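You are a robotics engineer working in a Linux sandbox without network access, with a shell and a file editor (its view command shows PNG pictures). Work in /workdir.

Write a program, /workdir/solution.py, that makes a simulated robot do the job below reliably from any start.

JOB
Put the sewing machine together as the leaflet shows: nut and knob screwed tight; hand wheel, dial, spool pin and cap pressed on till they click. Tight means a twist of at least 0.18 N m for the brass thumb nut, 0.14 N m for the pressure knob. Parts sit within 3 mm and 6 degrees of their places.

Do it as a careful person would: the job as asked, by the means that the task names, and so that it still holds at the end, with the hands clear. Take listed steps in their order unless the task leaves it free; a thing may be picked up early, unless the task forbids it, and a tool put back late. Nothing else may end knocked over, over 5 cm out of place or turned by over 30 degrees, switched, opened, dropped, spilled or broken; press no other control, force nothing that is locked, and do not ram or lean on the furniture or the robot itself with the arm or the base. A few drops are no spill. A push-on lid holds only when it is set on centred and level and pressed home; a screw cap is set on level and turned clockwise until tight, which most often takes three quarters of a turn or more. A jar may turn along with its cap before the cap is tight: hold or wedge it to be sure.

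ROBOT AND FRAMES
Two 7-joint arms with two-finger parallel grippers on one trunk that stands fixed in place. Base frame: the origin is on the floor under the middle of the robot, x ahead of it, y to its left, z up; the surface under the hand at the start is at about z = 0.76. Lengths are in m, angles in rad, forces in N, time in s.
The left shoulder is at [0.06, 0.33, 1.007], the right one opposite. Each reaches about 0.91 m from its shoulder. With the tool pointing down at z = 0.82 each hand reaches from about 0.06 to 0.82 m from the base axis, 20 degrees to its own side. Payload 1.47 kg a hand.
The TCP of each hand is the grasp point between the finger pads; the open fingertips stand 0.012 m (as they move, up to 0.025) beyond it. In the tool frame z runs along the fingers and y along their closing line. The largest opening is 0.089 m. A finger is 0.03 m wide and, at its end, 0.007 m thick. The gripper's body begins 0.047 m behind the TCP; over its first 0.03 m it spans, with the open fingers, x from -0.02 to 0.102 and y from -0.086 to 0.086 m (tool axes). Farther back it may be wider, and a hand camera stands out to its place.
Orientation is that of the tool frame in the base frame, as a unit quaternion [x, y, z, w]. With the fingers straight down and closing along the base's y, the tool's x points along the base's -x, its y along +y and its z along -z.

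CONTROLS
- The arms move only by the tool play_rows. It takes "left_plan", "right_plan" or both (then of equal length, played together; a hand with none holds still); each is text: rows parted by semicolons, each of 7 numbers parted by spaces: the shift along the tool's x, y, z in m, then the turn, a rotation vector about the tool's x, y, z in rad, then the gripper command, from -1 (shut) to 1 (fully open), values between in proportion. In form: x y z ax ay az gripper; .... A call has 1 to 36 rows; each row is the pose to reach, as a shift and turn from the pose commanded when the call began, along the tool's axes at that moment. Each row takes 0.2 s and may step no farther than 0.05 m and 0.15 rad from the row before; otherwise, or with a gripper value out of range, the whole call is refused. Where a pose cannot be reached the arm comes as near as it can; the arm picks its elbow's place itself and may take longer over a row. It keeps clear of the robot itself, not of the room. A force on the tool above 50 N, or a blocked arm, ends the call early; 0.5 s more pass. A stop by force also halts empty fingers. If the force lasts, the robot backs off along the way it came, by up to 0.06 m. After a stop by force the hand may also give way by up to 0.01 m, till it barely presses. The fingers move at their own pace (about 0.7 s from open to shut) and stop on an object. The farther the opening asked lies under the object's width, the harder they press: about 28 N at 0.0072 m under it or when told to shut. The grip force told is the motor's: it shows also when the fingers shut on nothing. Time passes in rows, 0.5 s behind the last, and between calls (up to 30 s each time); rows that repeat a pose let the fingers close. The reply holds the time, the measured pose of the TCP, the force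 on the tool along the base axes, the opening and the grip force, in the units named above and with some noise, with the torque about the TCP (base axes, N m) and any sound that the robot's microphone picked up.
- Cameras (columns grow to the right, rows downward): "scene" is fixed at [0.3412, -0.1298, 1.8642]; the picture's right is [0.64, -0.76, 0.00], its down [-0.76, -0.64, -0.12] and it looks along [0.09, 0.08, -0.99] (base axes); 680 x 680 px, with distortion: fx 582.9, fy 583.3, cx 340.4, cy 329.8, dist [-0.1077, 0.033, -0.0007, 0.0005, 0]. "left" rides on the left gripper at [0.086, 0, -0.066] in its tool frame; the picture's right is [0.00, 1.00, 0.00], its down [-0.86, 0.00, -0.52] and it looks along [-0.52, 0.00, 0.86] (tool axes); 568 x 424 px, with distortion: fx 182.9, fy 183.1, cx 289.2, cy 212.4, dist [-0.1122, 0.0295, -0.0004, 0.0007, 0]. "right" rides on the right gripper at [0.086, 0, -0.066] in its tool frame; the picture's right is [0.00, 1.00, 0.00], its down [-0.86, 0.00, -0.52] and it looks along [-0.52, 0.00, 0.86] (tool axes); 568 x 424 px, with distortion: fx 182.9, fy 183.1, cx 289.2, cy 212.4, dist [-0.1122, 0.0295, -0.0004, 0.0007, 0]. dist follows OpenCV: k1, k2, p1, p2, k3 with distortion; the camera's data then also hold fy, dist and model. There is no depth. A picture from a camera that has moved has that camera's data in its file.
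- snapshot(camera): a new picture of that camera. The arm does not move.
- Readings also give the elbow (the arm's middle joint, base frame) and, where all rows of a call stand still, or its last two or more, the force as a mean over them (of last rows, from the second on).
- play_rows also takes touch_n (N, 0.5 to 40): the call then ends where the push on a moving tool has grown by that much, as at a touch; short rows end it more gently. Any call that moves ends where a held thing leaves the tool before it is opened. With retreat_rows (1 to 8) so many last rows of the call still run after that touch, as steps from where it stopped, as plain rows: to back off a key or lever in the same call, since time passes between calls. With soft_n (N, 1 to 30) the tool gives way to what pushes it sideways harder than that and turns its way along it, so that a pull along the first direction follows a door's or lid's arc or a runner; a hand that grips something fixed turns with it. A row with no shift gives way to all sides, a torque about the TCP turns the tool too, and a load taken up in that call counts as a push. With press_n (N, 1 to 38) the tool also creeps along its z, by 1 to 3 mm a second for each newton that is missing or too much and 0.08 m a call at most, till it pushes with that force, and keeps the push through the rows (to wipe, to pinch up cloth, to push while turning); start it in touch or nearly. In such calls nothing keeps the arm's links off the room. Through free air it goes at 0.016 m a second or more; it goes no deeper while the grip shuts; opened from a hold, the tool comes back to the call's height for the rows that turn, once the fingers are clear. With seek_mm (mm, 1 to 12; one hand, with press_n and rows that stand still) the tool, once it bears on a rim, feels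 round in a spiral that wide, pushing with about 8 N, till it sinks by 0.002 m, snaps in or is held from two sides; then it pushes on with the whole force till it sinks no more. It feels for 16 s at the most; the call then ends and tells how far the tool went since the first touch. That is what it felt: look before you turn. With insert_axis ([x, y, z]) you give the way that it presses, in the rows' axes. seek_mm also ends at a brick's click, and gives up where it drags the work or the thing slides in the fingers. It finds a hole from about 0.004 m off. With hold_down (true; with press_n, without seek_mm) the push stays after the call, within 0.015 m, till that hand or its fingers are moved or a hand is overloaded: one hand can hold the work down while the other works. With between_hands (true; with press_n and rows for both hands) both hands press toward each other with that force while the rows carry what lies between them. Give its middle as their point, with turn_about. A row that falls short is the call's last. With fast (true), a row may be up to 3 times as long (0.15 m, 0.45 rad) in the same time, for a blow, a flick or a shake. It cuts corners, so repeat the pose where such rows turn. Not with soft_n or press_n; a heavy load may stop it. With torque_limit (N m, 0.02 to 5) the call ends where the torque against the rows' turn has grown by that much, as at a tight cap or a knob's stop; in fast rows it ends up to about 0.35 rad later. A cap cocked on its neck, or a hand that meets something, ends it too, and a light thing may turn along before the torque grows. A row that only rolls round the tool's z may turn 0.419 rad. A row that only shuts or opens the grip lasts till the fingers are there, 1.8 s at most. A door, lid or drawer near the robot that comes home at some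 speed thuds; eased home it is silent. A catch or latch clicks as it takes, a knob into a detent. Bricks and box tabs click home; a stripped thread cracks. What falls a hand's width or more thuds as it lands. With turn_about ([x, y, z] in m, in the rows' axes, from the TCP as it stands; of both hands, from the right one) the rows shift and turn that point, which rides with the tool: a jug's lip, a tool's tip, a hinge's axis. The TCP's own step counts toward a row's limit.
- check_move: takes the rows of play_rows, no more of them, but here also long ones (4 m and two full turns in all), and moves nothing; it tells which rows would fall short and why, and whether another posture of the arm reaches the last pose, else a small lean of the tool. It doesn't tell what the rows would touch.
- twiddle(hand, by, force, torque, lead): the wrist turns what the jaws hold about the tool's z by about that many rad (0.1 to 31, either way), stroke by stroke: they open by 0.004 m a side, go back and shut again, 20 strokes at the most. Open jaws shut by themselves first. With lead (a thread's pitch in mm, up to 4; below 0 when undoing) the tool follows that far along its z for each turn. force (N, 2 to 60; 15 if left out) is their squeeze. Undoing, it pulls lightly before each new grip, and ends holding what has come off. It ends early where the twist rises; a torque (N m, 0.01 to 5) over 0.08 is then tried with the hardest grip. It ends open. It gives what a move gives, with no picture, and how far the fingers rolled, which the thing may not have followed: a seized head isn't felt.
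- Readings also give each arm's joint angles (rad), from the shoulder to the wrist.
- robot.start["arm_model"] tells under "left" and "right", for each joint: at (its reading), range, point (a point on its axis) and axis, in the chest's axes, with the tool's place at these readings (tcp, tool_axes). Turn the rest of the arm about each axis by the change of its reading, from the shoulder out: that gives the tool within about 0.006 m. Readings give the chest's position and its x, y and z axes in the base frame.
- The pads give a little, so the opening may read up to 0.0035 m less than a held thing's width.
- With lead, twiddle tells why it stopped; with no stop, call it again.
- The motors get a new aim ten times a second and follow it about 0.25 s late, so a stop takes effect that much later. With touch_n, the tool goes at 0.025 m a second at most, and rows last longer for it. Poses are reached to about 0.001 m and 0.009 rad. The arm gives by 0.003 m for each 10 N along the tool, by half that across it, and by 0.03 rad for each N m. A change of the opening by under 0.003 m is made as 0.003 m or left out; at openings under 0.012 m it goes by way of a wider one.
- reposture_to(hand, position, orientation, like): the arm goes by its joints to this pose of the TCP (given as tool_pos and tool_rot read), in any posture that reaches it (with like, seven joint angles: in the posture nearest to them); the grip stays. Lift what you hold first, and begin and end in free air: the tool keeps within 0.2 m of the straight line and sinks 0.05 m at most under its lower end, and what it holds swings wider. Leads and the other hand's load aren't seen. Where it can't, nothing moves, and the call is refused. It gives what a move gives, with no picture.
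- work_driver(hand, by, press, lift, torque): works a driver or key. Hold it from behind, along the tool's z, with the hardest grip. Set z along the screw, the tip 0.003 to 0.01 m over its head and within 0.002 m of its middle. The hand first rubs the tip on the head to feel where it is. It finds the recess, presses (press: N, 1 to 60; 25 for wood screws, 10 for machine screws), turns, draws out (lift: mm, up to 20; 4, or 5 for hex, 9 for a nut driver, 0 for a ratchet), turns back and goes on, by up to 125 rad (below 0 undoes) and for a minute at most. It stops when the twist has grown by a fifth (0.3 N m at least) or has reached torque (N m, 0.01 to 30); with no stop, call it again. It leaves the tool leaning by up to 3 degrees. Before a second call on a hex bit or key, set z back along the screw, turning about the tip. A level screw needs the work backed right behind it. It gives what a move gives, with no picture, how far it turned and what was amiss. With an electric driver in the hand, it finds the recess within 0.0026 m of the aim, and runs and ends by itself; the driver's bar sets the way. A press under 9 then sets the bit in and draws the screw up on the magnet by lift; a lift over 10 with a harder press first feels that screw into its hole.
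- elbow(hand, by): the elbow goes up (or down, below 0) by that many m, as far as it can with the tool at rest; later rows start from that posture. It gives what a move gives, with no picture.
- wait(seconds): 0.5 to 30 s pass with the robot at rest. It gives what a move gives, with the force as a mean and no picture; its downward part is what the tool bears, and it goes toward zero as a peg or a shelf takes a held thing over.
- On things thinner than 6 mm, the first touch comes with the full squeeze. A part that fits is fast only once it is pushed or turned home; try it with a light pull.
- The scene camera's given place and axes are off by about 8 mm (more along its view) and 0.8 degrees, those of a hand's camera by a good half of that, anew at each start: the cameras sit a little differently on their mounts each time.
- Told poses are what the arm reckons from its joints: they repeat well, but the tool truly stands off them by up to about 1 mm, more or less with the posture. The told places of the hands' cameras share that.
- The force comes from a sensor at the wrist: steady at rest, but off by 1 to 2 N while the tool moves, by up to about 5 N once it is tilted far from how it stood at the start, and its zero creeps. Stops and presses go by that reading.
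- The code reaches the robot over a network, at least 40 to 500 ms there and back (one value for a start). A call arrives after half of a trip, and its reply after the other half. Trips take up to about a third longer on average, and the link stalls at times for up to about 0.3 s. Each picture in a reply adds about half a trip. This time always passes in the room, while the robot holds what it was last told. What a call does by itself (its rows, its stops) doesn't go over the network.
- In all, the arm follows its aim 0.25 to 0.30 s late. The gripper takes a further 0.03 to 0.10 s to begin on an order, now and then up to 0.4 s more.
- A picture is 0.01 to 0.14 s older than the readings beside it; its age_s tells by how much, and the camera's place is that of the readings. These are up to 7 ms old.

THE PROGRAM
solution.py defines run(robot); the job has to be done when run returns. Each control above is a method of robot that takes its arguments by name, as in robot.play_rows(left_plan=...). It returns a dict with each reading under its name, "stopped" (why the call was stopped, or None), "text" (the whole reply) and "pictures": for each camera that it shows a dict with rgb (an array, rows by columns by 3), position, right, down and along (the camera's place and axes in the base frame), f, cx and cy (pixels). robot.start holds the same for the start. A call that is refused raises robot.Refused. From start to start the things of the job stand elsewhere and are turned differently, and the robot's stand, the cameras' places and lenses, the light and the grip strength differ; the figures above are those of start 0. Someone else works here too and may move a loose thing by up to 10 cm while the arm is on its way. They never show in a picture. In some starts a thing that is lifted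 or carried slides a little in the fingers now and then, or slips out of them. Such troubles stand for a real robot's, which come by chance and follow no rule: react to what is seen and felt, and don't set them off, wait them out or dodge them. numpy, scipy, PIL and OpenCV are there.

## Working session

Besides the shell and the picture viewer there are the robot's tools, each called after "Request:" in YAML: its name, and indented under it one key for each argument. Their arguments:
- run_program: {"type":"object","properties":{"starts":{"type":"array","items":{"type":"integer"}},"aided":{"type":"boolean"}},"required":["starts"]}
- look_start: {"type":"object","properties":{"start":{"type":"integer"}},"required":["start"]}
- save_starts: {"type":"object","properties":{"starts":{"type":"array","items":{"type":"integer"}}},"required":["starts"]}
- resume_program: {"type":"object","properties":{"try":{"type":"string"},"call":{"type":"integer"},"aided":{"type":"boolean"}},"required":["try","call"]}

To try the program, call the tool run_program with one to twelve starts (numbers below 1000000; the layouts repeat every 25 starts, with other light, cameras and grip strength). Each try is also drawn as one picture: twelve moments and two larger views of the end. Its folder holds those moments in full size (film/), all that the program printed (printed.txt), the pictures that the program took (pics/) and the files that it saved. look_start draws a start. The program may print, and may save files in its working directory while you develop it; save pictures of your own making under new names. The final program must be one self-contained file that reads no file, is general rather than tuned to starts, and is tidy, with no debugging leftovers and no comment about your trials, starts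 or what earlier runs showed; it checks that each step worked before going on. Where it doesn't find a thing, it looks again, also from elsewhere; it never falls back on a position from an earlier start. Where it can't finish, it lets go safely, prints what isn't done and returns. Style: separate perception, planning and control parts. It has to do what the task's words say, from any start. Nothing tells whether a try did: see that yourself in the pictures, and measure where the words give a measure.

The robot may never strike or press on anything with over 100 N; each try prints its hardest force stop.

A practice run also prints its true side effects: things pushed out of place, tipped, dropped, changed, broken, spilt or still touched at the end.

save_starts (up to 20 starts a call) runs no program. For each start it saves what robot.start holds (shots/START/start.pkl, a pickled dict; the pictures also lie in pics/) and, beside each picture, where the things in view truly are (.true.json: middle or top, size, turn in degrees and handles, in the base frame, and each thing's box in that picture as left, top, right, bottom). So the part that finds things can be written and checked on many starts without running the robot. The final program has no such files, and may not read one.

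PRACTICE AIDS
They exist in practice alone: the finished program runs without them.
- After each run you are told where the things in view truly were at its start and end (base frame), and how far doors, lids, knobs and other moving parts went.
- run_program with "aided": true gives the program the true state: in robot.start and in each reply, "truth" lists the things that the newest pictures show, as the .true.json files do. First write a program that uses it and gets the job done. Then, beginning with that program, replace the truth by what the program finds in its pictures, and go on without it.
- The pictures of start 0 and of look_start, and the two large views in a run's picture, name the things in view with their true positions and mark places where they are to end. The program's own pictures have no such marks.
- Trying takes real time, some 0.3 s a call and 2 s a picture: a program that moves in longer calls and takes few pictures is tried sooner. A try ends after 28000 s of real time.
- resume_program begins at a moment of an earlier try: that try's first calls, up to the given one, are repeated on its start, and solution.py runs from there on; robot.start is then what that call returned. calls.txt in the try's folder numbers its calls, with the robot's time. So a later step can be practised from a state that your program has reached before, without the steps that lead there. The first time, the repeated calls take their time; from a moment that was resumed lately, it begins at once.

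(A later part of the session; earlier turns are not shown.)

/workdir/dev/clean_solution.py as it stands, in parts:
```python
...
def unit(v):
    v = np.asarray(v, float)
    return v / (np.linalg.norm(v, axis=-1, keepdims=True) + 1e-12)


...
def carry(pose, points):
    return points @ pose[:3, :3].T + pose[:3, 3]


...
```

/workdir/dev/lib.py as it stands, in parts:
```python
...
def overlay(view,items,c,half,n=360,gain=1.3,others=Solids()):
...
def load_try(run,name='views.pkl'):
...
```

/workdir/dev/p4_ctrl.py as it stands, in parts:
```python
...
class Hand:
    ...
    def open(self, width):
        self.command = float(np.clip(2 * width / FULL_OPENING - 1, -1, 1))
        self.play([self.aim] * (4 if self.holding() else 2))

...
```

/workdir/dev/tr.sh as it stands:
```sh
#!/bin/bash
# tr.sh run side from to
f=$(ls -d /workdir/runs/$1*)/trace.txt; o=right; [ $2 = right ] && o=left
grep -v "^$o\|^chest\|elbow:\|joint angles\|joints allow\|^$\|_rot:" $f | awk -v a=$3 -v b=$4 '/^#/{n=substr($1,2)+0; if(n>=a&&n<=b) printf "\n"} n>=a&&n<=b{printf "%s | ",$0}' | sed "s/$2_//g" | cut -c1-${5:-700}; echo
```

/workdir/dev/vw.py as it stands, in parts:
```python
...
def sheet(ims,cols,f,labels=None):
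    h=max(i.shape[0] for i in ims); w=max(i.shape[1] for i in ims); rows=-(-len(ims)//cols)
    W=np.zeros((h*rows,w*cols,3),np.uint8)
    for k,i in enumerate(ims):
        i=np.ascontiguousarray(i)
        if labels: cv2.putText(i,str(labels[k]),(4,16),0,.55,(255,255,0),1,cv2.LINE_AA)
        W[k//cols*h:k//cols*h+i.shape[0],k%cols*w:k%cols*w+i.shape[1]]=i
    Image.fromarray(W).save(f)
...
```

View /tmp/a.png

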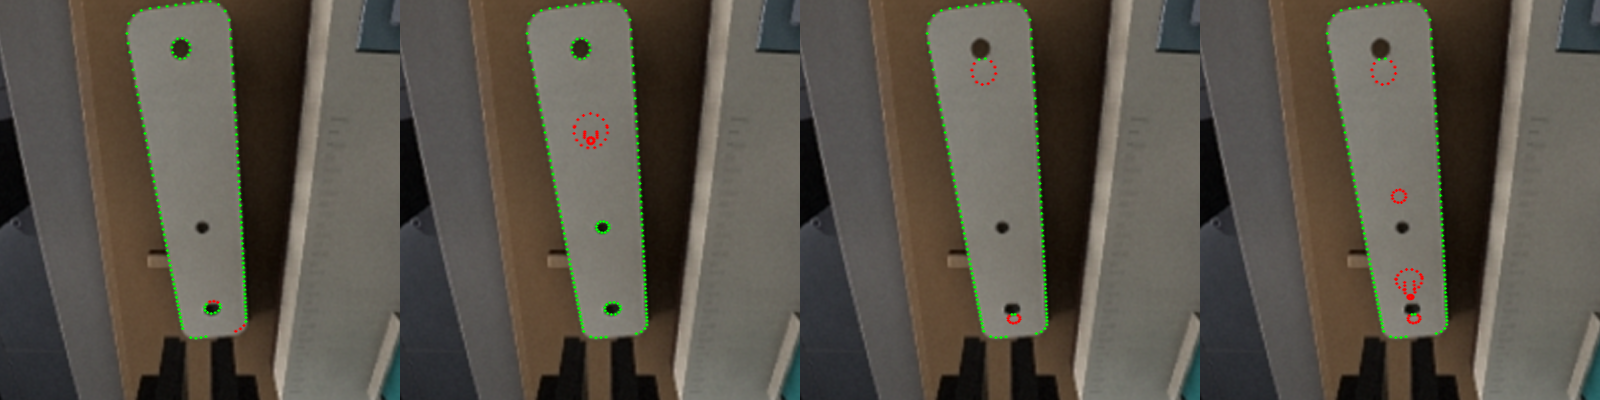

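```bash
cd /workdir/dev; grep -a "\] shut 44\|\] shut 38\|\] shut 7[12]" ../runs/021_start110/printed.txt | cut -c1-100; n=$(grep -a "\] shut 44" ../runs/021_start110/printed.txt | sed 's/\[\([0-9]*\) .*/\1/'); ./tr.sh 021_start110 left $n $((n+4)) 300; n=$(grep -a "\] shut 3[78]" ../runs/021_start110/printed.txt | head -1| sed 's/\[\([0-9]*\) .*/\1/'); ./tr.sh 021_start110 left $n $((n+4)) 300;  cat > /tmp/t52.py <<'E'
exec(open('/workdir/dev/lib.py').read())
a,V=load_try('021_start110'); w=a.world; arm=w.parts['machine arm']
c=carry(arm.pose,np.array([0,.09,.06]))
vs=sorted([v for v in V.values() if v.n>230],key=lambda v: abs(unit(v.eye-c)[2])+.5*abs(unit(v.eye-c)[1]))[:40:10]
sheet([overlay(v,[(arm.shape,arm.pose)],c,.14,400,1.3) for v in vs],4,'/tmp/a.png')
E
OMP_NUM_THREADS=1 python /tmp/t52.py
```

```text
[254 t636 c192] shut 38.0 38.2 [0.56 0.45 1.01] [ 0.3 -0.   0.7  0.   0.1  0.1] 28.0
[517 t1492 c243] shut 71.6 72.0 [-0.17 -0.38 -0.71] [-0.2  0.   0.2 -0.4  0.1  0.1] 27.5

#4 play_rows {'right_plan': '13 rows .. -0.11628 0.25303 0.07377 -0.00059 0.00088 0.78388 1.00000'} | t: 16.9 | tool_pos: [0.3291, 0.4139, 1.1372] | force: [-0.2, 0.1, 0.4] | torque: [-0.01, -0.04, 0.0] | grip_width: 0.0888 | grasp_force: 0.0 | 
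#5 snapshot {'camera': 'right'} | 
#6 play_rows {'right_plan': '9 rows .. -0.03113 0.04993 0.08411 -0.00193 -0.00308 -0.59308 1.00000'} | t: 20.1 | tool_pos: [0.3291, 0.4139, 1.1372] | force: [-0.3, 0.1, 0.0] | torque: [-0.01, -0.05, 0.01] | grip_width: 0.0888 | grasp_force: 0.1 | 
#7 snapshot {'camera': 'right'} | 
#8 play_rows {'right_plan': '16 rows .. -0.01774 -0.04146 0.00030 0.00246 -0.00002 1.39653 1.00000'} | t: 24.5 | tool_pos: [0.329, 0.414, 1.1372] | force: [-0.2, 0.2, -0.3] | torque: [-0.04, -0.03, 0.0] | grip_width: 0.0888 | grasp_force: 0.2 | 
#9 snapshot {'camera': 'right'} | 
#10 play_rows {'right_plan': '9 rows .. 0.08161 -0.09478 0.02339 -0.00219 0.00071 0.61409 1.00000'} | t: 27.5 | tool_pos: [0.3289, 0.414, 1.1372] | force: [0.0, 0.1, 0.2] | torque: [-0.02, -0.01, 0.0] | grip_width: 0.0888 | grasp_force: 0.0 | 
#11 elbow {'hand': 'right', 'by': 0.03234922725371581} | t: 28.9 | tool_pos: [0.329, 0.4139, 1.1372] | force: [0.2, 0.3, 0.1] | torque: [-0.06, 0.02, 0.0] | grip_width: 0.0888 | grasp_force: 0.0 | 
#12 snapshot {'camera': 'right'} | 
#13 play_rows {'right_plan': '19 rows .. -0.02958 0.06387 0.00189 0.26530 -0.23786 1.64295 1.00000'} | t: 33.9 | tool_pos: [0.3291, 0.4139, 1.1372] | force: [0.2, 0.1, 0.0] | mean force: [-0.04, 0.13, 0.2] | torque: [-0.02, 0.03, 0.0] | grip_width: 0.0888 | grasp_force: 0.0 | 
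#14 snapshot {'camera': 'right'} | 
#15 play_rows {'right_plan': '22 rows .. -0.03135 -0.01283 0.01017 0.34586 0.00100 1.07703 1.00000'} | t: 39.5 | tool_pos: [0.329, 0.414, 1.1372] | force: [0.2, 0.0, 0.1] | torque: [0.0, 0.03, 0.0] | grip_width: 0.0888 | grasp_force: 0.1 | 
#16 snapshot {'camera': 'right'} | 
#17 play_rows {'right_plan': '2 rows .. 0.00000 0.00000 0.00000 0.00000 0.00000 0.00000 -0.97753'} | t: 44.3 | tool_pos: [0.329, 0.4139, 1.1372] | force: [0.1, 0.1, -0.1] | mean force: [0.11, 0.18, 0.06] | torque: [-0.02, 0.01, 0.0] | grip_width: 0.0888 | grasp_force: 0.1 | 
#18 play_rows {'right_plan': '9 rows .. 0.04132 -0.03186 -0.00376 -0.04069 0.31301 -0.27651 -0.97753'} | t: 46.9 | tool_pos: [0.329, 0.414, 1.1372] | force: [0.0, 0.3, 0.0] | torque: [-0.05, 0.01, 0.01] | grip_width: 0.0888 | grasp_force: 0.0 | 
#19 elbow {'hand': 'right', 'by': 0.0270532001371504} | t: 48.2 | tool_pos: [0.3291, 0.4138, 1.1372] | force: [0.0, -0.2, -0.1] | torque: [0.03, -0.01, 0.01] | grip_width: 0.0888 | grasp_force: 0.0 | 
#20 play_rows {'right_plan': '13 rows .. 0.00041 0.00010 0.02510 -0.00283 0.00283 0.00000 -0.97753', 'touch_n': 2.0} | t: 50.9 | tool_pos: [0.329, 0.4139, 1.1372] | force: [0.2, 0.0, 0.0] | torque: [0.0, 0.02, 0.0] | grip_width: 0.0888 | grasp_force: 0.1 | stopped in row 10 (right hand): the force on the tool changed by as much as was asked; the commanded pose now lies on the row's line, as far along as the tool got | 
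#21 play_rows {'right_plan': '5 rows .. -0.00016 -0.00016 -0.05500 0.00000 0.00000 0.00000 -0.97753'} | t: 52.6 | tool_pos: [0.329, 0.4139, 1.1372] | force: [0.3, -0.1, 0.2] | torque: [0.02, 0.04, 0.0] | grip_width: 0.0888 | grasp_force: 0.1 | 
#22 play_rows {'right_plan': '4 rows .. 0.00000 0.00000 0.00000 0.00000 0.00000 0.00000 1.00000'} | t: 54.7 | tool_pos: [0.329, 0.4139, 1.1372] | force: [-0.2, 0.2, 0.0] | mean force: [0.04, 0.04, 0.11] | torque: [-0.03, -0.02, 0.0] | grip_width: 0.0888 | grasp_force: 0.1 | 
#23 play_rows {'right_plan': '6 rows .. 0.06293 0.09138 -0.04104 -0.00226 0.00000 0.00000 1.00000'} | t: 56.8 | tool_pos: [0.3291, 0.4138, 1.1372] | force: [0.1, 0.1, -0.1] | torque: [-0.02, 0.01, 0.01] | grip_width: 0.0888 | grasp_force: 0.0 | 
#24 snapshot {'camera': 'right'} | 
#25 play_rows {'right_plan': '10 rows .. 0.25675 0.04194 -0.00025 0.00134 0.00089 0.39157 1.00000'} | t: 59.9 | tool_pos: [0.3291, 0.4138, 1.1371] | force: [0.0, 0.3, 0.2] | torque: [-0.04, 0.01, 0.0] | grip_width: 0.0888 | grasp_force: 0.0 | 
#26 snapshot {'camera': 'right'} | 
#27 play_rows {'right_plan': '10 rows .. -0.07243 -0.23749 -0.00002 -0.00114 -0.00342 -0.39171 1.00000'} | t: 62.9 | tool_pos: [0.3291, 0.4139, 1.1372] | force: [0.1, 0.2, 0.1] | torque: [-0.03, 0.01, 0.0] | grip_width: 0.0888 | grasp_force: 0.1 | 
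#28 snapshot {'camera': 'right'} | 
#29 play_rows {'right_plan': '10 rows .. -0.18474 0.00400 0.00071 0.00277 0.00241 -0.78540 1.00000'} | t: 66.0 | tool_pos: [0.329, 0.4139, 1.1372] | force: [0.3, 0.1, 0.3] | torque: [-0.01, 0.05, 0.0] | grip_width: 0.0888 | grasp_force: 0.1 | 
#30 snapshot {'camera': 'right'} | 
#31 play_rows {'right_plan': '15 rows .. -0.03432 0.40894 -0.20787 -0.00116 -0.00116 0.78144 1.00000'} | t: 71.6 | tool_pos: [0.329, 0.4139, 1.1372] | force: [0.0, -0.1, 0.1] | torque: [0.02, 0.0, 0.0] | grip_width: 0.0888 | grasp_force: 0.1 | 
#32 elbow {'hand': 'right', 'by': 0.012809697625705052} | t: 72.8 | tool_pos: [0.329, 0.4139, 1.1372] | force: [0.2, 0.3, 0.1] | torque: [-0.04, 0.03, 0.0] | grip_width: 0.0888 | grasp_force: 0.1 | 
#33 play_rows {'plan': '15 rows .. -0.34227 0.19831 0.17004 0.00152 0.00063 0.78313 1.00000'} | t: 76.6 | tool_pos: [0.5269, 0.07, 0.9685] | force: [0.4, -0.2, 0.6] | torque: [0.04, 0.05, 0.0] | grip_width: 0.0888 | grasp_force: 0.0 | 
#34 snapshot {'camera': 'left'} | 
#35 play_rows {'plan': '10 rows .. -0.02133 0.04069 0.08542 0.00351 0.00103 -0.71454 1.00000'} | t: 79.7 | tool_pos: [0.5402, 0.0268, 0.8826] | force: [0.0, -0.4, 0.1] | torque: [0.07, 0.01, 0.0] | grip_width: 0.0888 | grasp_force: 0.0 | 
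#36 snapshot {'camera': 'left'} | 
#37 play_rows {'plan': '9 rows .. -0.02954 0.04700 0.02209 -0.00440 -0.00210 0.60724 1.00000'} | t: 82.5 | tool_pos: [0.585, -0.0062, 0.8602] | force: [0.1, 0.0, 0.4] | torque: [0.0, 0.03, 0.0] | grip_width: 0.0888 | grasp_force: 0.0 | 
#38 snapshot {'camera': 'left'} | 
#39 play_rows {'plan': '24 rows .. -0.05845 -0.09866 -0.00001 -0.00168 0.00044 1.39789 1.00000'} | t: 88.5 | tool_pos: [0.4716, 0.0106, 0.8604] | force: [0.2, 0.1, 0.3] | torque: [-0.01, 0.04, 0.01] | grip_width: 0.0888 | grasp_force: 0.0 | 
#40 snapshot {'camera': 'left'} | 
#41 play_rows {'plan': '16 rows .. -0.03946 -0.07627 0.00204 0.21758 -0.26458 1.38541 1.00000'} | t: 92.9 | tool_pos: [0.474, 0.0961, 0.8584] | force: [0.3, -0.6, 0.2] | torque: [0.11, 0.04, 0.04] | grip_width: 0.0888 | grasp_force: 0.1 | 
#42 snapshot {'camera': 'left'} | 
#43 play_rows {'plan': '14 rows .. -0.05429 -0.05279 0.01777 0.34741 -0.00098 1.07854 1.00000'} | t: 96.9 | tool_pos: [0.543, 0.133, 0.8576] | force: [-0.4, -0.6, 0.1] | torque: [0.09, -0.07, 0.04] | grip_width: 0.0888 | grasp_force: 0.1 | 
#44 snapshot {'camera': 'left'} | 
#45 play_rows {'plan': '2 rows .. 0.00000 0.00000 0.00000 0.00000 0.00000 0.00000 -0.97753'} | t: 101.1 | tool_pos: [0.543, 0.1329, 0.8576] | force: [0.0, -0.3, 0.1] | mean force: [-0.2, -0.46, 0.21] | torque: [0.06, -0.01, 0.03] | grip_width: 0.0 | grasp_force: 23.1 | 
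#46 play_rows {'plan': '18 rows .. 0.02220 -0.12160 0.00221 -0.22517 0.25510 -1.45625 -0.97753'} | t: 105.6 | tool_pos: [0.5347, 0.0098, 0.8485] | force: [0.4, -0.3, 0.1] | torque: [0.04, 0.05, 0.01] | grip_width: 0.0 | grasp_force: 23.1 | 
#47 play_rows {'plan': '13 rows .. -0.00007 -0.00021 0.02502 0.00000 0.00226 0.00000 -0.97753', 'touch_n': 2.0} | t: 108.3 | tool_pos: [0.5353, 0.0104, 0.8331] | force: [0.1, 0.2, 0.8] | torque: [-0.01, 0.03, 0.01] | grip_width: 0.0 | grasp_force: 21.8 | stopped in row 10 (left hand): the force on the tool changed by as much as was asked; the commanded pose now lies on the row's line, as far along as the tool got | 
#48 play_rows {'plan': '5 rows .. -0.00016 0.00000 -0.05500 0.00000 0.00000 0.00000 -0.97753'} | t: 110.0 | tool_pos: [0.5348, 0.0103, 0.888] | force: [0.3, -0.1, 0.3] | torque: [0.02, 0.05, 0.0] | grip_width: 0.0 | grasp_force: 22.7 | 
#49 play_rows {'plan': '2 rows .. 0.00001 0.00000 -0.01000 0.00000 0.00000 0.00000 -0.97753'} | t: 111.1 | tool_pos: [0.5349, 0.0107, 0.8984] | force: [0.5, 0.0, 0.2] | torque: [0.01, 0.07, -0.01] | grip_width: 0.0 | grasp_force: 22.8 | 
#50 play_rows {'plan': '4 rows .. 0.00000 0.00000 0.00000 0.00000 0.00000 0.00000 1.00000'} | t: 113.2 | tool_pos: [0.5349, 0.0106, 0.8982] | force: [0.2, -0.2, 0.1] | mean force: [0.38, -0.12, 0.17] | torque: [0.02, 0.03, 0.0] | grip_width: 0.0888 | grasp_force: 0.1 | 
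#51 play_rows {'plan': '7 rows .. -0.08156 0.13026 -0.03105 -0.00000 -0.00057 0.00000 1.00000'} | t: 115.4 | tool_pos: [0.4044, 0.0918, 0.9288] | force: [0.0, 0.0, 0.0] | torque: [0.0, -0.01, 0.0] | grip_width: 0.0888 | grasp_force: 0.1 | 
#52 snapshot {'camera': 'left'} | 
#53 play_rows {'plan': '10 rows .. -0.25005 -0.00102 -0.00015 -0.00170 -0.00057 0.00226 1.00000'} | t: 118.5 | tool_pos: [0.4045, 0.3422, 0.9281] | force: [0.1, 0.0, 0.4] | torque: [-0.01, 0.01, 0.0] | grip_width: 0.0888 | grasp_force: 0.0 | 
#54 snapshot {'camera': 'left'} | 
#55 play_rows {'plan': '10 rows .. -0.02236 -0.24756 -0.00010 -0.00268 0.00179 -0.39044 1.00000'} | t: 121.7 | tool_pos: [0.6521, 0.3638, 0.9287] | force: [0.3, -0.2, 0.4] | torque: [0.03, 0.04, 0.0] | grip_width: 0.0888 | grasp_force: 0.1 | 
#56 snapshot {'camera': 'left'} | 
#57 play_rows {'plan': '8 rows .. 0.19279 0.06323 0.00037 0.00114 -0.00342 0.39171 1.00000'} | t: 124.4 | tool_pos: [0.667, 0.1614, 0.9286] | force: [0.2, -0.2, 0.0] | torque: [0.04, 0.03, 0.0] | grip_width: 0.0888 | grasp_force: 0.1 | 
#58 snapshot {'camera': 'left'} | 
#59 play_rows {'plan': '11 rows .. -0.11430 0.21204 0.09738 0.00188 -0.00455 0.78313 1.00000'} | t: 157.6 | tool_pos: [0.455, 0.2767, 0.8315] | force: [0.3, -0.4, 0.2] | torque: [0.06, 0.05, 0.01] | grip_width: 0.0888 | grasp_force: 0.0 | 
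#60 snapshot {'camera': 'left'} | 
#61 play_rows {'plan': '20 rows .. 0.02894 0.04844 -0.01057 -0.30042 -0.17520 -1.84850 1.00000'} | t: 162.7 | tool_pos: [0.4006, 0.2898, 0.8419] | force: [0.8, -0.2, 0.3] | torque: [0.04, 0.12, 0.0] | grip_width: 0.0888 | grasp_force: 0.0 | 
#62 play_rows {'plan': '3 rows .. -0.00299 0.00042 0.00030 0.00014 -0.01550 -0.09631 1.00000'} | t: 164.0 | tool_pos: [0.3978, 0.2907, 0.8429] | force: [0.7, -0.1, 0.4] | torque: [0.02, 0.11, 0.0] | grip_width: 0.0888 | grasp_force: 0.0 | 
#63 snapshot {'camera': 'left'} | 
#64 play_rows {'plan': '2 rows .. 0.00000 0.00000 0.00000 0.00000 0.00000 0.00000 0.02921'} | t: 177.3 | tool_pos: [0.3977, 0.2908, 0.8429] | force: [0.6, 0.3, -0.1] | mean force: [0.61, 0.1, 0.05] | torque: [-0.04, 0.11, 0.03] | grip_width: 0.0465 | grasp_force: 0.1 | 
#65 play_rows {'plan': '8 rows .. 0.03221 0.02944 -0.00059 -0.06249 0.31277 -0.39168 0.02921'} | t: 179.7 | tool_pos: [0.4144, 0.2521, 0.8332] | force: [0.0, -0.1, 0.3] | torque: [0.02, 0.0, 0.01] | grip_width: 0.0465 | grasp_force: 0.0 | 
#66 snapshot {'camera': 'left'} | 
#67 play_rows {'plan': '2 rows .. 0.00104 0.00018 0.00993 -0.00324 -0.00103 0.00160 0.02921'} | t: 181.1 | tool_pos: [0.4158, 0.2521, 0.8235] | force: [0.2, 0.1, 0.1] | torque: [-0.01, 0.02, 0.0] | grip_width: 0.0465 | grasp_force: 0.2 | 
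#68 play_rows {'plan': '9 rows .. -0.00001 -0.00000 0.02500 0.00000 0.00000 0.00000 0.02921', 'touch_n': 4.0} | t: 183.6 | tool_pos: [0.4157, 0.2519, 0.7979] | force: [0.2, 0.2, 0.1] | torque: [-0.02, 0.03, 0.01] | grip_width: 0.0465 | grasp_force: 0.0 | 
#69 play_rows {'plan': '2 rows .. 0.00000 0.00000 0.00000 0.00000 0.00000 0.00000 0.02921'} | t: 184.7 | tool_pos: [0.4159, 0.2519, 0.7982] | force: [0.2, 0.0, 0.4] | mean force: [0.23, 0.0, 0.23] | torque: [0.01, 0.03, 0.0] | grip_width: 0.0465 | grasp_force: 0.0 | 
#70 play_rows {'plan': '3 rows .. 0.00000 0.00000 0.00000 0.00000 0.00000 0.00000 -1.00000'} | t: 186.3 | tool_pos: [0.4158, 0.2518, 0.7981] | force: [0.0, 0.4, 0.2] | mean force: [0.22, 0.06, 0.21] | torque: [-0.05, 0.0, 0.0] | grip_width: 0.0314 | grasp_force: 28.4 | 
#71 snapshot {'camera': 'left'} | 
#72 play_rows {'plan': '8 rows .. 0.00002 0.00000 -0.03500 0.00000 0.00000 0.00000 -1.00000', 'touch_n': 25.0} | t: 189.0 | tool_pos: [0.4155, 0.2518, 0.8332] | force: [0.2, 0.3, -0.2] | torque: [-0.03, 0.03, 0.0] | grip_width: 0.0314 | grasp_force: 28.1 | 
#73 snapshot {'camera': 'left'} | 
#74 play_rows {'plan': '14 rows .. 0.11405 0.16698 -0.00051 -0.00542 0.00361 0.00036 -1.00000'} | t: 193.3 | tool_pos: [0.5297, 0.0856, 0.8346] | force: [0.2, 0.2, 0.3] | torque: [-0.02, 0.04, 0.0] | grip_width: 0.0314 | grasp_force: 27.9 | 
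#75 snapshot {'camera': 'left'} | 
#76 play_rows {'plan': '4 rows .. 0.00004 0.00077 0.00840 0.00359 -0.00147 -0.00292 -1.00000'} | t: 195.2 | tool_pos: [0.5299, 0.0842, 0.8265] | force: [0.3, 0.3, 0.0] | mean force: [0.21, 0.1, -0.01] | torque: [-0.05, 0.05, 0.0] | grip_width: 0.0314 | grasp_force: 27.5 | 
#77 play_rows {'plan': '2 rows .. -0.00022 -0.00043 0.00050 0.00000 0.00000 0.00000 -1.00000'} | t: 196.3 | tool_pos: [0.5297, 0.0845, 0.8255] | force: [0.3, 0.0, 0.0] | torque: [0.01, 0.04, 0.0] | grip_width: 0.0314 | grasp_force: 28.2 | 
#78 play_rows {'plan': '7 rows .. -0.00006 -0.00009 0.01250 0.00000 0.00000 0.00000 -1.00000', 'touch_n': 4.0} | t: 198.6 | tool_pos: [0.5299, 0.0845, 0.8169] | force: [-0.1, 0.1, 0.7] | torque: [0.02, 0.0, 0.01] | grip_width: 0.0314 | grasp_force: 28.3 | stopped in row 7 (left hand): the force on the tool changed by as much as was asked; the commanded pose now lies on the row's line, as far along as the tool got | 
#79 snapshot {'camera': 'left'} | 
#80 play_rows {'plan': '2 rows .. 0.00001 0.00001 -0.00150 0.00000 0.00000 0.00000 -1.00000'} | t: 200.0 | tool_pos: [0.5299, 0.0847, 0.818] | force: [0.2, 0.1, -0.1] | torque: [-0.01, 0.03, 0.0] | grip_width: 0.0314 | grasp_force: 28.0 | 
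#81 play_rows {'plan': '4 rows .. 0.00000 0.00000 0.00000 0.00000 0.00000 0.00000 -0.25843'} | t: 201.5 | tool_pos: [0.5301, 0.0847, 0.8203] | force: [0.6, 0.7, 2.6] | mean force: [0.17, 0.91, 1.97] | torque: [0.02, 0.06, -0.01] | grip_width: 0.0323 | grasp_force: 0.1 | 
#82 play_rows {'plan': '5 rows .. 0.00012 0.00000 -0.03000 0.00000 0.00000 0.00000 -0.25843'} | t: 203.2 | tool_pos: [0.5297, 0.0847, 0.8484] | force: [0.3, 0.2, 0.0] | mean force: [0.01, 0.04, 0.16] | torque: [-0.02, 0.04, 0.0] | grip_width: 0.0333 | grasp_force: 0.0 | 
#83 play_rows {'plan': '2 rows .. 0.00000 0.00000 0.00000 0.00000 0.00000 0.00000 -0.97753'} | t: 204.8 | tool_pos: [0.5296, 0.0847, 0.8482] | force: [0.3, 0.1, -0.1] | mean force: [0.14, -0.02, 0.04] | torque: [-0.02, 0.04, -0.01] | grip_width: 0.0 | grasp_force: 22.2 | 
#84 play_rows {'plan': '15 rows .. -0.00096 -0.00021 0.01292 0.00988 0.00048 -1.17529 -0.97753'} | t: 208.6 | tool_pos: [0.5283, 0.0846, 0.835] | force: [0.4, 0.1, 0.3] | torque: [-0.01, 0.06, 0.01] | grip_width: 0.0 | grasp_force: 22.2 | 
#85 play_rows {'plan': '13 rows .. 0.00036 0.00051 0.02460 -0.00444 0.00088 -0.00123 -0.97753', 'touch_n': 2.0} | t: 211.3 | tool_pos: [0.5288, 0.0847, 0.8203] | force: [0.4, -0.1, 0.4] | torque: [0.0, 0.06, 0.01] | grip_width: 0.0 | grasp_force: 21.8 | stopped in row 10 (left hand): the force on the tool changed by as much as was asked; the commanded pose now lies on the row's line, as far along as the tool got | 
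< truncated lines 86-229 >
... 0.0439 | grasp_force: 27.6 | stopped in row 28 (left hand): the force on the tool changed by as much as was asked; the commanded pose now lies on the row's line, as far along as the tool got | 
#230 snapshot {'camera': 'left'} | 
#231 play_rows {'plan': '4 rows .. 0.00000 0.00000 0.00000 0.00000 0.00000 0.00000 0.22247'} | t: 588.3 | tool_pos: [0.5673, -0.0082, 0.9125] | force: [0.0, 0.5, 1.0] | mean force: [0.09, 0.53, 0.53] | torque: [-0.06, 0.01, 0.0] | grip_width: 0.0545 | grasp_force: 0.2 | 
#232 play_rows {'plan': '5 rows .. -0.00360 -0.00000 -0.02978 0.00000 0.00000 0.00000 0.22247'} | t: 590.0 | tool_pos: [0.5673, -0.0084, 0.9427] | force: [0.3, 0.6, 0.6] | mean force: [0.21, 0.58, 0.87] | torque: [-0.09, 0.05, -0.01] | grip_width: 0.0545 | grasp_force: 0.0 | 
#233 play_rows {'plan': '7 rows .. -0.00907 -0.03242 -0.11497 0.02892 0.11765 0.39222 0.22247'} | t: 592.3 | tool_pos: [0.5332, -0.0032, 1.0577] | force: [0.3, 0.2, 0.7] | torque: [-0.03, 0.05, -0.01] | grip_width: 0.0545 | grasp_force: 0.0 | 
#234 snapshot {'camera': 'left'} | 
#235 play_rows {'plan': '18 rows .. -0.06145 -0.03605 0.02836 0.00051 -0.00229 1.83415 0.22247'} | t: 597.0 | tool_pos: [0.4771, -0.0467, 1.0294] | force: [0.6, 0.4, 0.8] | torque: [-0.06, 0.08, 0.0] | grip_width: 0.0548 | grasp_force: 0.0 | 
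#236 play_rows {'plan': '7 rows .. -0.00773 0.01881 0.00837 0.00017 -0.00054 0.52253 0.22247'} | t: 599.1 | tool_pos: [0.4587, -0.0563, 1.0202] | force: [0.6, 0.4, 0.6] | mean force: [0.73, 0.24, 0.57] | torque: [-0.05, 0.1, 0.0] | grip_width: 0.0545 | grasp_force: 0.1 | 
#237 snapshot {'camera': 'left'} | 
#238 play_rows {'plan': '18 rows .. -0.08067 -0.03752 0.02149 0.24032 -0.24626 1.55305 0.22247'} | t: 604.5 | tool_pos: [0.4634, 0.0323, 0.9991] | force: [0.6, -0.1, 0.5] | mean force: [0.46, -0.21, 0.54] | torque: [0.02, 0.1, 0.03] | grip_width: 0.0545 | grasp_force: 0.0 | 
#239 snapshot {'camera': 'left'} | 
#240 play_rows {'plan': '6 rows .. 0.04599 -0.02241 0.10654 -0.00068 0.31320 0.00197 0.22247'} | t: 607.4 | tool_pos: [0.4618, 0.0073, 0.8833] | force: [0.4, 0.2, 0.7] | torque: [-0.02, 0.07, 0.0] | grip_width: 0.0548 | grasp_force: 0.1 | 
#241 snapshot {'camera': 'left'} | 
#242 play_rows {'plan': '8 rows .. 0.01710 0.07304 0.02931 0.06259 -0.31169 0.39001 0.22247'} | t: 610.2 | tool_pos: [0.4179, 0.0686, 0.8539] | force: [0.4, 0.2, 0.4] | torque: [-0.02, 0.06, 0.01] | grip_width: 0.0545 | grasp_force: 0.1 | 
#243 snapshot {'camera': 'left'} | 
#244 play_rows {'plan': '18 rows .. -0.02095 -0.07789 0.00637 -0.48503 0.12561 -1.77052 0.22247'} | t: 615.5 | tool_pos: [0.4403, -0.0091, 0.8547] | force: [1.4, 0.2, 0.2] | torque: [-0.02, 0.22, 0.04] | grip_width: 0.0545 | grasp_force: 0.0 | 
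#245 play_rows {'plan': '7 rows .. 0.02513 0.02386 -0.00413 -0.09145 -0.10750 -0.51156 0.22247'} | t: 617.6 | tool_pos: [0.4236, -0.0401, 0.8548] | force: [1.0, 0.3, 0.5] | torque: [-0.04, 0.15, 0.04] | grip_width: 0.0548 | grasp_force: 0.0 | 
#246 snapshot {'camera': 'left'} | 
#247 play_rows {'plan': '2 rows .. 0.00000 0.00000 0.00000 0.00000 0.00000 0.00000 0.17303'} | t: 621.0 | tool_pos: [0.4236, -0.04, 0.8547] | force: [1.0, 0.0, 0.3] | mean force: [1.04, 0.12, 0.55] | torque: [0.02, 0.16, 0.03] | grip_width: 0.0515 | grasp_force: 0.0 | 
#248 play_rows {'plan': '22 rows .. -0.03072 -0.02688 -0.04239 -0.22108 0.16376 -1.82222 0.17303'} | t: 626.5 | tool_pos: [0.4312, -0.0094, 0.9048] | force: [0.7, 0.2, 0.5] | torque: [-0.02, 0.11, 0.0] | grip_width: 0.0515 | grasp_force: 0.0 | 
#249 play_rows {'plan': '11 rows .. 0.00839 -0.00210 0.06648 -0.06152 -0.03147 -0.52516 0.17303'} | t: 629.4 | tool_pos: [0.4294, 0.0018, 0.8383] | force: [0.8, 0.4, 0.7] | torque: [-0.07, 0.14, 0.0] | grip_width: 0.0515 | grasp_force: 0.0 | 
#250 snapshot {'camera': 'left'} | 
#251 play_rows {'plan': '2 rows .. 0.00034 0.00073 0.00982 -0.00162 -0.00035 0.00129 0.17303'} | t: 630.9 | tool_pos: [0.4304, 0.0028, 0.8287] | force: [0.5, 0.6, 0.8] | torque: [-0.08, 0.08, 0.01] | grip_width: 0.0515 | grasp_force: 0.1 | 
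#252 play_rows {'plan': '9 rows .. -0.00005 0.00000 0.02500 0.00000 0.00000 0.00000 0.17303', 'touch_n': 4.0} | t: 633.3 | tool_pos: [0.4306, 0.002, 0.804] | force: [0.5, 0.5, 0.7] | torque: [-0.07, 0.08, 0.01] | grip_width: 0.0515 | grasp_force: 0.0 | 
#253 play_rows {'plan': '2 rows .. 0.00000 0.00000 0.00000 0.00000 0.00000 0.00000 0.17303'} | t: 634.4 | tool_pos: [0.4306, 0.0022, 0.8041] | force: [0.6, 0.3, 0.9] | mean force: [0.68, 0.43, 0.75] | torque: [-0.06, 0.1, 0.01] | grip_width: 0.0515 | grasp_force: 0.1 | 
#254 play_rows {'plan': '3 rows .. 0.00000 0.00000 0.00000 0.00000 0.00000 0.00000 -1.00000'} | t: 635.9 | tool_pos: [0.4304, 0.0021, 0.8042] | force: [0.8, 0.6, 0.8] | mean force: [0.56, 0.45, 1.01] | torque: [-0.1, 0.1, 0.01] | grip_width: 0.038 | grasp_force: 28.0 | 
#255 snapshot {'camera': 'left'} | 
#256 play_rows {'plan': '7 rows .. 0.00007 -0.00011 -0.03007 0.00000 0.00000 0.00000 -1.00000', 'touch_n': 25.0} | t: 638.3 | tool_pos: [0.4306, 0.0024, 0.8342] | force: [0.7, 0.4, -0.1] | torque: [-0.05, 0.11, 0.0] | grip_width: 0.038 | grasp_force: 27.6 | 
#257 snapshot {'camera': 'left'} | 
#258 play_rows {'plan': '16 rows .. -0.02611 0.13713 -0.15842 0.00958 0.01947 0.00239 -1.00000'} | t: 643.4 | tool_pos: [0.568, -0.0247, 0.9918] | force: [0.6, 0.0, 0.0] | torque: [-0.01, 0.09, 0.01] | grip_width: 0.038 | grasp_force: 27.6 | 
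#259 snapshot {'camera': 'left'} | 
#260 play_rows {'plan': '4 rows .. -0.00014 -0.00050 0.00817 -0.00808 0.00144 0.00431 -1.00000'} | t: 645.4 | tool_pos: [0.5672, -0.0243, 0.9836] | force: [0.6, 0.5, -0.1] | mean force: [0.6, 0.39, -0.33] | torque: [-0.08, 0.1, 0.01] | grip_width: 0.038 | grasp_force: 28.0 | 
#261 play_rows {'plan': '8 rows .. -0.00033 0.00004 0.00898 0.00000 0.00000 0.00000 -1.00000', 'touch_n': 1.5} | t: 647.7 | tool_pos: [0.5677, -0.0246, 0.9744] | force: [0.7, 0.1, -0.3] | torque: [-0.05, 0.11, 0.01] | grip_width: 0.038 | grasp_force: 27.8 | 
#262 play_rows {'plan': '12 rows .. -0.00084 0.00010 0.02276 0.00000 0.00000 0.00000 -1.00000', 'touch_n': 4.0} | t: 650.9 | tool_pos: [0.5677, -0.0251, 0.9559] | force: [0.6, 0.1, 0.8] | torque: [-0.01, 0.06, -0.01] | grip_width: 0.038 | grasp_force: 27.8 | stopped in row 12 (left hand): the force on the tool changed by as much as was asked; the commanded pose now lies on the row's line, as far along as the tool got | 
#263 snapshot {'camera': 'left'} | 
#264 play_rows {'plan': '4 rows .. 0.00000 0.00000 0.00000 0.00000 0.00000 0.00000 0.08315'} | t: 653.1 | tool_pos: [0.5677, -0.0251, 0.9559] | force: [0.6, 0.2, 0.6] | mean force: [0.56, 0.28, 0.66] | torque: [-0.03, 0.1, 0.0] | grip_width: 0.0485 | grasp_force: 0.0 | 
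#265 play_rows {'plan': '5 rows .. 0.00068 -0.00000 -0.02999 0.00000 0.00000 0.00000 0.08315'} | t: 654.8 | tool_pos: [0.5672, -0.0253, 0.9857] | force: [0.8, 0.4, 0.6] | mean force: [0.57, 0.51, 0.75] | torque: [-0.06, 0.12, 0.0] | grip_width: 0.0485 | grasp_force: 0.1 | 
#266 play_rows {'plan': '7 rows .. -0.03072 -0.06018 -0.04543 -0.00723 -0.02177 0.38137 0.08315'} | t: 657.0 | tool_pos: [0.5073, -0.056, 1.0306] | force: [0.6, 0.6, 0.6] | torque: [-0.08, 0.09, 0.0] | grip_width: 0.0485 | grasp_force: 0.0 | 
#267 snapshot {'camera': 'left'} | 
#268 play_rows {'plan': '18 rows .. -0.00614 0.00216 0.02325 -0.00022 -0.00080 1.86385 0.08315'} | t: 661.8 | tool_pos: [0.5065, -0.0624, 1.0069] | force: [0.3, 0.7, 0.5] | torque: [-0.08, 0.08, -0.01] | grip_width: 0.0485 | grasp_force: 0.1 | 
#269 play_rows {'plan': '3 rows .. 0.00017 0.00032 0.00124 -0.00010 0.00003 0.10081 0.08315'} | t: 663.1 | tool_pos: [0.5069, -0.0631, 1.0063] | force: [0.7, 0.8, 0.6] | torque: [-0.12, 0.11, 0.0] | grip_width: 0.0485 | grasp_force: 0.0 | 
#270 snapshot {'camera': 'left'} | 
#271 play_rows {'plan': '7 rows .. 0.00684 -0.10778 0.00034 -0.00284 0.00221 -0.38953 0.08315'} | t: 666.1 | tool_pos: [0.5877, 0.0086, 1.006] | force: [0.9, -0.1, 1.0] | torque: [0.01, 0.14, 0.0] | grip_width: 0.0485 | grasp_force: 0.1 | 
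#272 snapshot {'camera': 'left'} | 
#273 play_rows {'plan': '18 rows .. -0.37107 -0.27440 -0.13293 0.00560 0.00450 -1.85983 0.08315'} | t: 671.2 | tool_pos: [0.3505, 0.405, 1.1381] | force: [0.6, 0.2, 0.9] | torque: [-0.02, 0.11, -0.01] | grip_width: 0.0485 | grasp_force: 0.3 | 
#274 play_rows {'plan': '3 rows .. 0.00563 -0.02207 0.00275 -0.00194 -0.00572 -0.10607 0.08315'} | t: 672.5 | tool_pos: [0.3299, 0.4131, 1.1353] | force: [0.8, 0.6, 0.6] | torque: [-0.09, 0.12, 0.0] | grip_width: 0.0485 | grasp_force: 0.0 | 
#275 play_rows {'right_plan': '15 rows .. -0.32627 -0.07951 0.30188 0.00141 0.00141 0.00283 1.00000'} | t: 676.4 | tool_pos: [0.3295, 0.4125, 1.1352] | force: [1.0, 0.3, 0.3] | torque: [-0.05, 0.16, 0.0] | grip_width: 0.0485 | grasp_force: 0.1 | 
#276 snapshot {'camera': 'right'} | 
#277 play_rows {'right_plan': '19 rows .. 0.03800 0.02691 -0.00887 -0.27984 -0.03986 -1.81968 1.00000'} | t: 681.5 | tool_pos: [0.3295, 0.4124, 1.1352] | force: [0.7, 0.7, 0.6] | torque: [-0.1, 0.1, 0.0] | grip_width: 0.0485 | grasp_force: 0.2 | 
#278 play_rows {'right_plan': '7 rows .. -0.01053 0.00951 0.00116 -0.01931 -0.06894 -0.52378 1.00000'} | t: 683.6 | tool_pos: [0.3295, 0.4124, 1.1352] | force: [0.8, 0.6, 0.9] | torque: [-0.09, 0.12, 0.0] | grip_width: 0.0485 | grasp_force: 0.1 | 
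#279 snapshot {'camera': 'right'} | 
#280 play_rows {'right_plan': '14 rows .. -0.02901 0.03958 0.00959 -0.36474 -0.00148 -1.12434 1.00000'} | t: 687.8 | tool_pos: [0.3295, 0.4124, 1.1352] | force: [1.0, 0.5, 0.6] | torque: [-0.08, 0.16, 0.0] | grip_width: 0.0485 | grasp_force: 0.0 | 
#281 snapshot {'camera': 'right'} | 
#282 play_rows {'right_plan': '2 rows .. 0.00000 0.00000 0.00000 0.00000 0.00000 0.00000 -0.07865'} | t: 691.6 | tool_pos: [0.3295, 0.4124, 1.1353] | force: [0.7, 0.5, 0.7] | mean force: [0.87, 0.52, 0.76] | torque: [-0.08, 0.11, 0.0] | grip_width: 0.0485 | grasp_force: 0.1 | 
#283 play_rows {'right_plan': '19 rows .. 0.04205 0.04417 -0.00092 0.28042 0.20616 1.84533 -0.07865'} | t: 696.2 | tool_pos: [0.3296, 0.4124, 1.1352] | force: [0.8, 0.6, 0.4] | torque: [-0.08, 0.12, -0.01] | grip_width: 0.0485 | grasp_force: 0.1 | 
#284 play_rows {'right_plan': '3 rows .. 0.00237 -0.00195 0.00046 0.01266 -0.00173 0.10000 -0.07865'} | t: 697.5 | tool_pos: [0.3295, 0.4124, 1.1353] | force: [0.5, 0.4, 0.4] | torque: [-0.06, 0.09, 0.0] | grip_width: 0.0485 | grasp_force: 0.1 | 
#285 snapshot {'camera': 'right'} | 
#286 play_rows {'right_plan': '2 rows .. 0.00049 -0.00001 0.00938 0.00321 -0.00208 0.00160 -0.07865'} | t: 699.0 | tool_pos: [0.3295, 0.4124, 1.1352] | force: [0.8, 0.4, 0.5] | torque: [-0.06, 0.13, -0.01] | grip_width: 0.0485 | grasp_force: 0.1 | 
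#287 play_rows {'right_plan': '9 rows .. 0.00001 0.00000 0.02500 0.00000 0.00000 0.00000 -0.07865', 'touch_n': 4.0} | t: 701.4 | tool_pos: [0.3295, 0.4124, 1.1352] | force: [0.8, 0.6, 0.5] | torque: [-0.09, 0.12, 0.0] | grip_width: 0.0485 | grasp_force: 0.1 | 
#288 play_rows {'right_plan': '2 rows .. 0.00000 0.00000 0.00000 0.00000 0.00000 0.00000 -0.07865'} | t: 702.5 | tool_pos: [0.3295, 0.4124, 1.1352] | force: [0.5, 0.5, 0.4] | mean force: [0.76, 0.52, 0.5] | torque: [-0.07, 0.08, -0.01] | grip_width: 0.0485 | grasp_force: 0.1 | 
#289 play_rows {'right_plan': '3 rows .. 0.00000 0.00000 0.00000 0.00000 0.00000 0.00000 -1.00000'} | t: 704.0 | tool_pos: [0.3295, 0.4124, 1.1352] | force: [1.0, 0.8, 0.6] | mean force: [0.78, 0.52, 0.46] | torque: [-0.11, 0.15, -0.01] | grip_width: 0.0485 | grasp_force: 0.1 | 
#290 snapshot {'camera': 'right'} | 
#291 play_rows {'right_plan': '8 rows .. -0.00002 -0.00000 -0.03500 0.00000 0.00000 0.00000 -1.00000', 'touch_n': 25.0} | t: 706.7 | tool_pos: [0.3295, 0.4124, 1.1352] | force: [0.7, 0.5, 0.5] | torque: [-0.08, 0.1, 0.0] | grip_width: 0.0485 | grasp_force: 0.2 | 
#292 snapshot {'camera': 'right'} | 
#293 play_rows {'right_plan': '30 rows .. 0.15813 -0.04625 -0.15710 -0.00268 -0.00847 -1.55919 -1.00000'} | t: 714.4 | tool_pos: [0.3295, 0.4124, 1.1352] | force: [1.0, 0.5, 0.5] | mean force: [0.71, 0.6, 0.5] | torque: [-0.08, 0.16, -0.01] | grip_width: 0.0485 | grasp_force: 0.0 | 
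#294 snapshot {'camera': 'right'} | 
#295 play_rows {'right_plan': '4 rows .. -0.00026 -0.00060 0.00839 -0.00116 -0.00116 0.00020 -1.00000'} | t: 716.3 | tool_pos: [0.3295, 0.4124, 1.1352] | force: [0.4, 0.7, 0.4] | mean force: [0.81, 0.6, 0.48] | torque: [-0.1, 0.07, 0.0] | grip_width: 0.0485 | grasp_force: 0.0 | 
#296 play_rows {'right_plan': '2 rows .. 0.00003 0.00051 -0.00016 0.00000 0.00000 0.00000 -1.00000'} | t: 717.4 | tool_pos: [0.3295, 0.4124, 1.1352] | force: [0.8, 0.4, 0.4] | torque: [-0.06, 0.12, 0.0] | grip_width: 0.0485 | grasp_force: 0.1 | 
#297 play_rows {'right_plan': '11 rows .. -0.00006 -0.00007 0.02175 0.00000 0.00000 0.00000 -1.00000', 'touch_n': 4.0} | t: 719.5 | tool_pos: [0.3295, 0.4124, 1.1352] | force: [0.8, 0.8, 0.5] | torque: [-0.12, 0.12, 0.0] | grip_width: 0.0485 | grasp_force: 0.0 | stopped in row 7 (right hand): the force on the tool changed by as much as was asked; the commanded pose now lies on the row's line, as far along as the tool got | 
#298 snapshot {'camera': 'right'} | 
#299 twiddle {'hand': 'right', 'by': 9, 'force': 15, 'torque': 0.27, 'lead': np.float64(1.25)} | t: 749.5 | tool_pos: [0.3295, 0.4124, 1.1352] | force: [0.7, 0.3, 0.4] | mean force: [0.64, 0.5, 0.57] | torque: [-0.05, 0.11, -0.01] | grip_width: 0.0485 | grasp_force: 0.0 | fingers rolled: 9.006 | strokes: 4 | 
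#300 play_rows {'right_plan': '2 rows .. -0.00094 -0.00002 0.00022 0.00253 -0.00157 -0.00000 -1.00000'} | t: 750.6 | tool_pos: [0.3295, 0.4123, 1.1353] | force: [0.6, 0.6, 0.3] | torque: [-0.08, 0.09, 0.0] | grip_width: 0.0485 | grasp_force: 0.1 | 


#254 play_rows {'plan': '3 rows .. 0.00000 0.00000 0.00000 0.00000 0.00000 0.00000 -1.00000'} | t: 635.9 | tool_pos: [0.4304, 0.0021, 0.8042] | force: [0.8, 0.6, 0.8] | mean force: [0.56, 0.45, 1.01] | torque: [-0.1, 0.1, 0.01] | grip_width: 0.038 | grasp_force: 28.0 | 
#255 snapshot {'camera': 'left'} | 
#256 play_rows {'plan': '7 rows .. 0.00007 -0.00011 -0.03007 0.00000 0.00000 0.00000 -1.00000', 'touch_n': 25.0} | t: 638.3 | tool_pos: [0.4306, 0.0024, 0.8342] | force: [0.7, 0.4, -0.1] | torque: [-0.05, 0.11, 0.0] | grip_width: 0.038 | grasp_force: 27.6 | 
#257 snapshot {'camera': 'left'} | 
#258 play_rows {'plan': '16 rows .. -0.02611 0.13713 -0.15842 0.00958 0.01947 0.00239 -1.00000'} | t: 643.4 | tool_pos: [0.568, -0.0247, 0.9918] | force: [0.6, 0.0, 0.0] | torque: [-0.01, 0.09, 0.01] | grip_width: 0.038 | grasp_force: 27.6 | 
```

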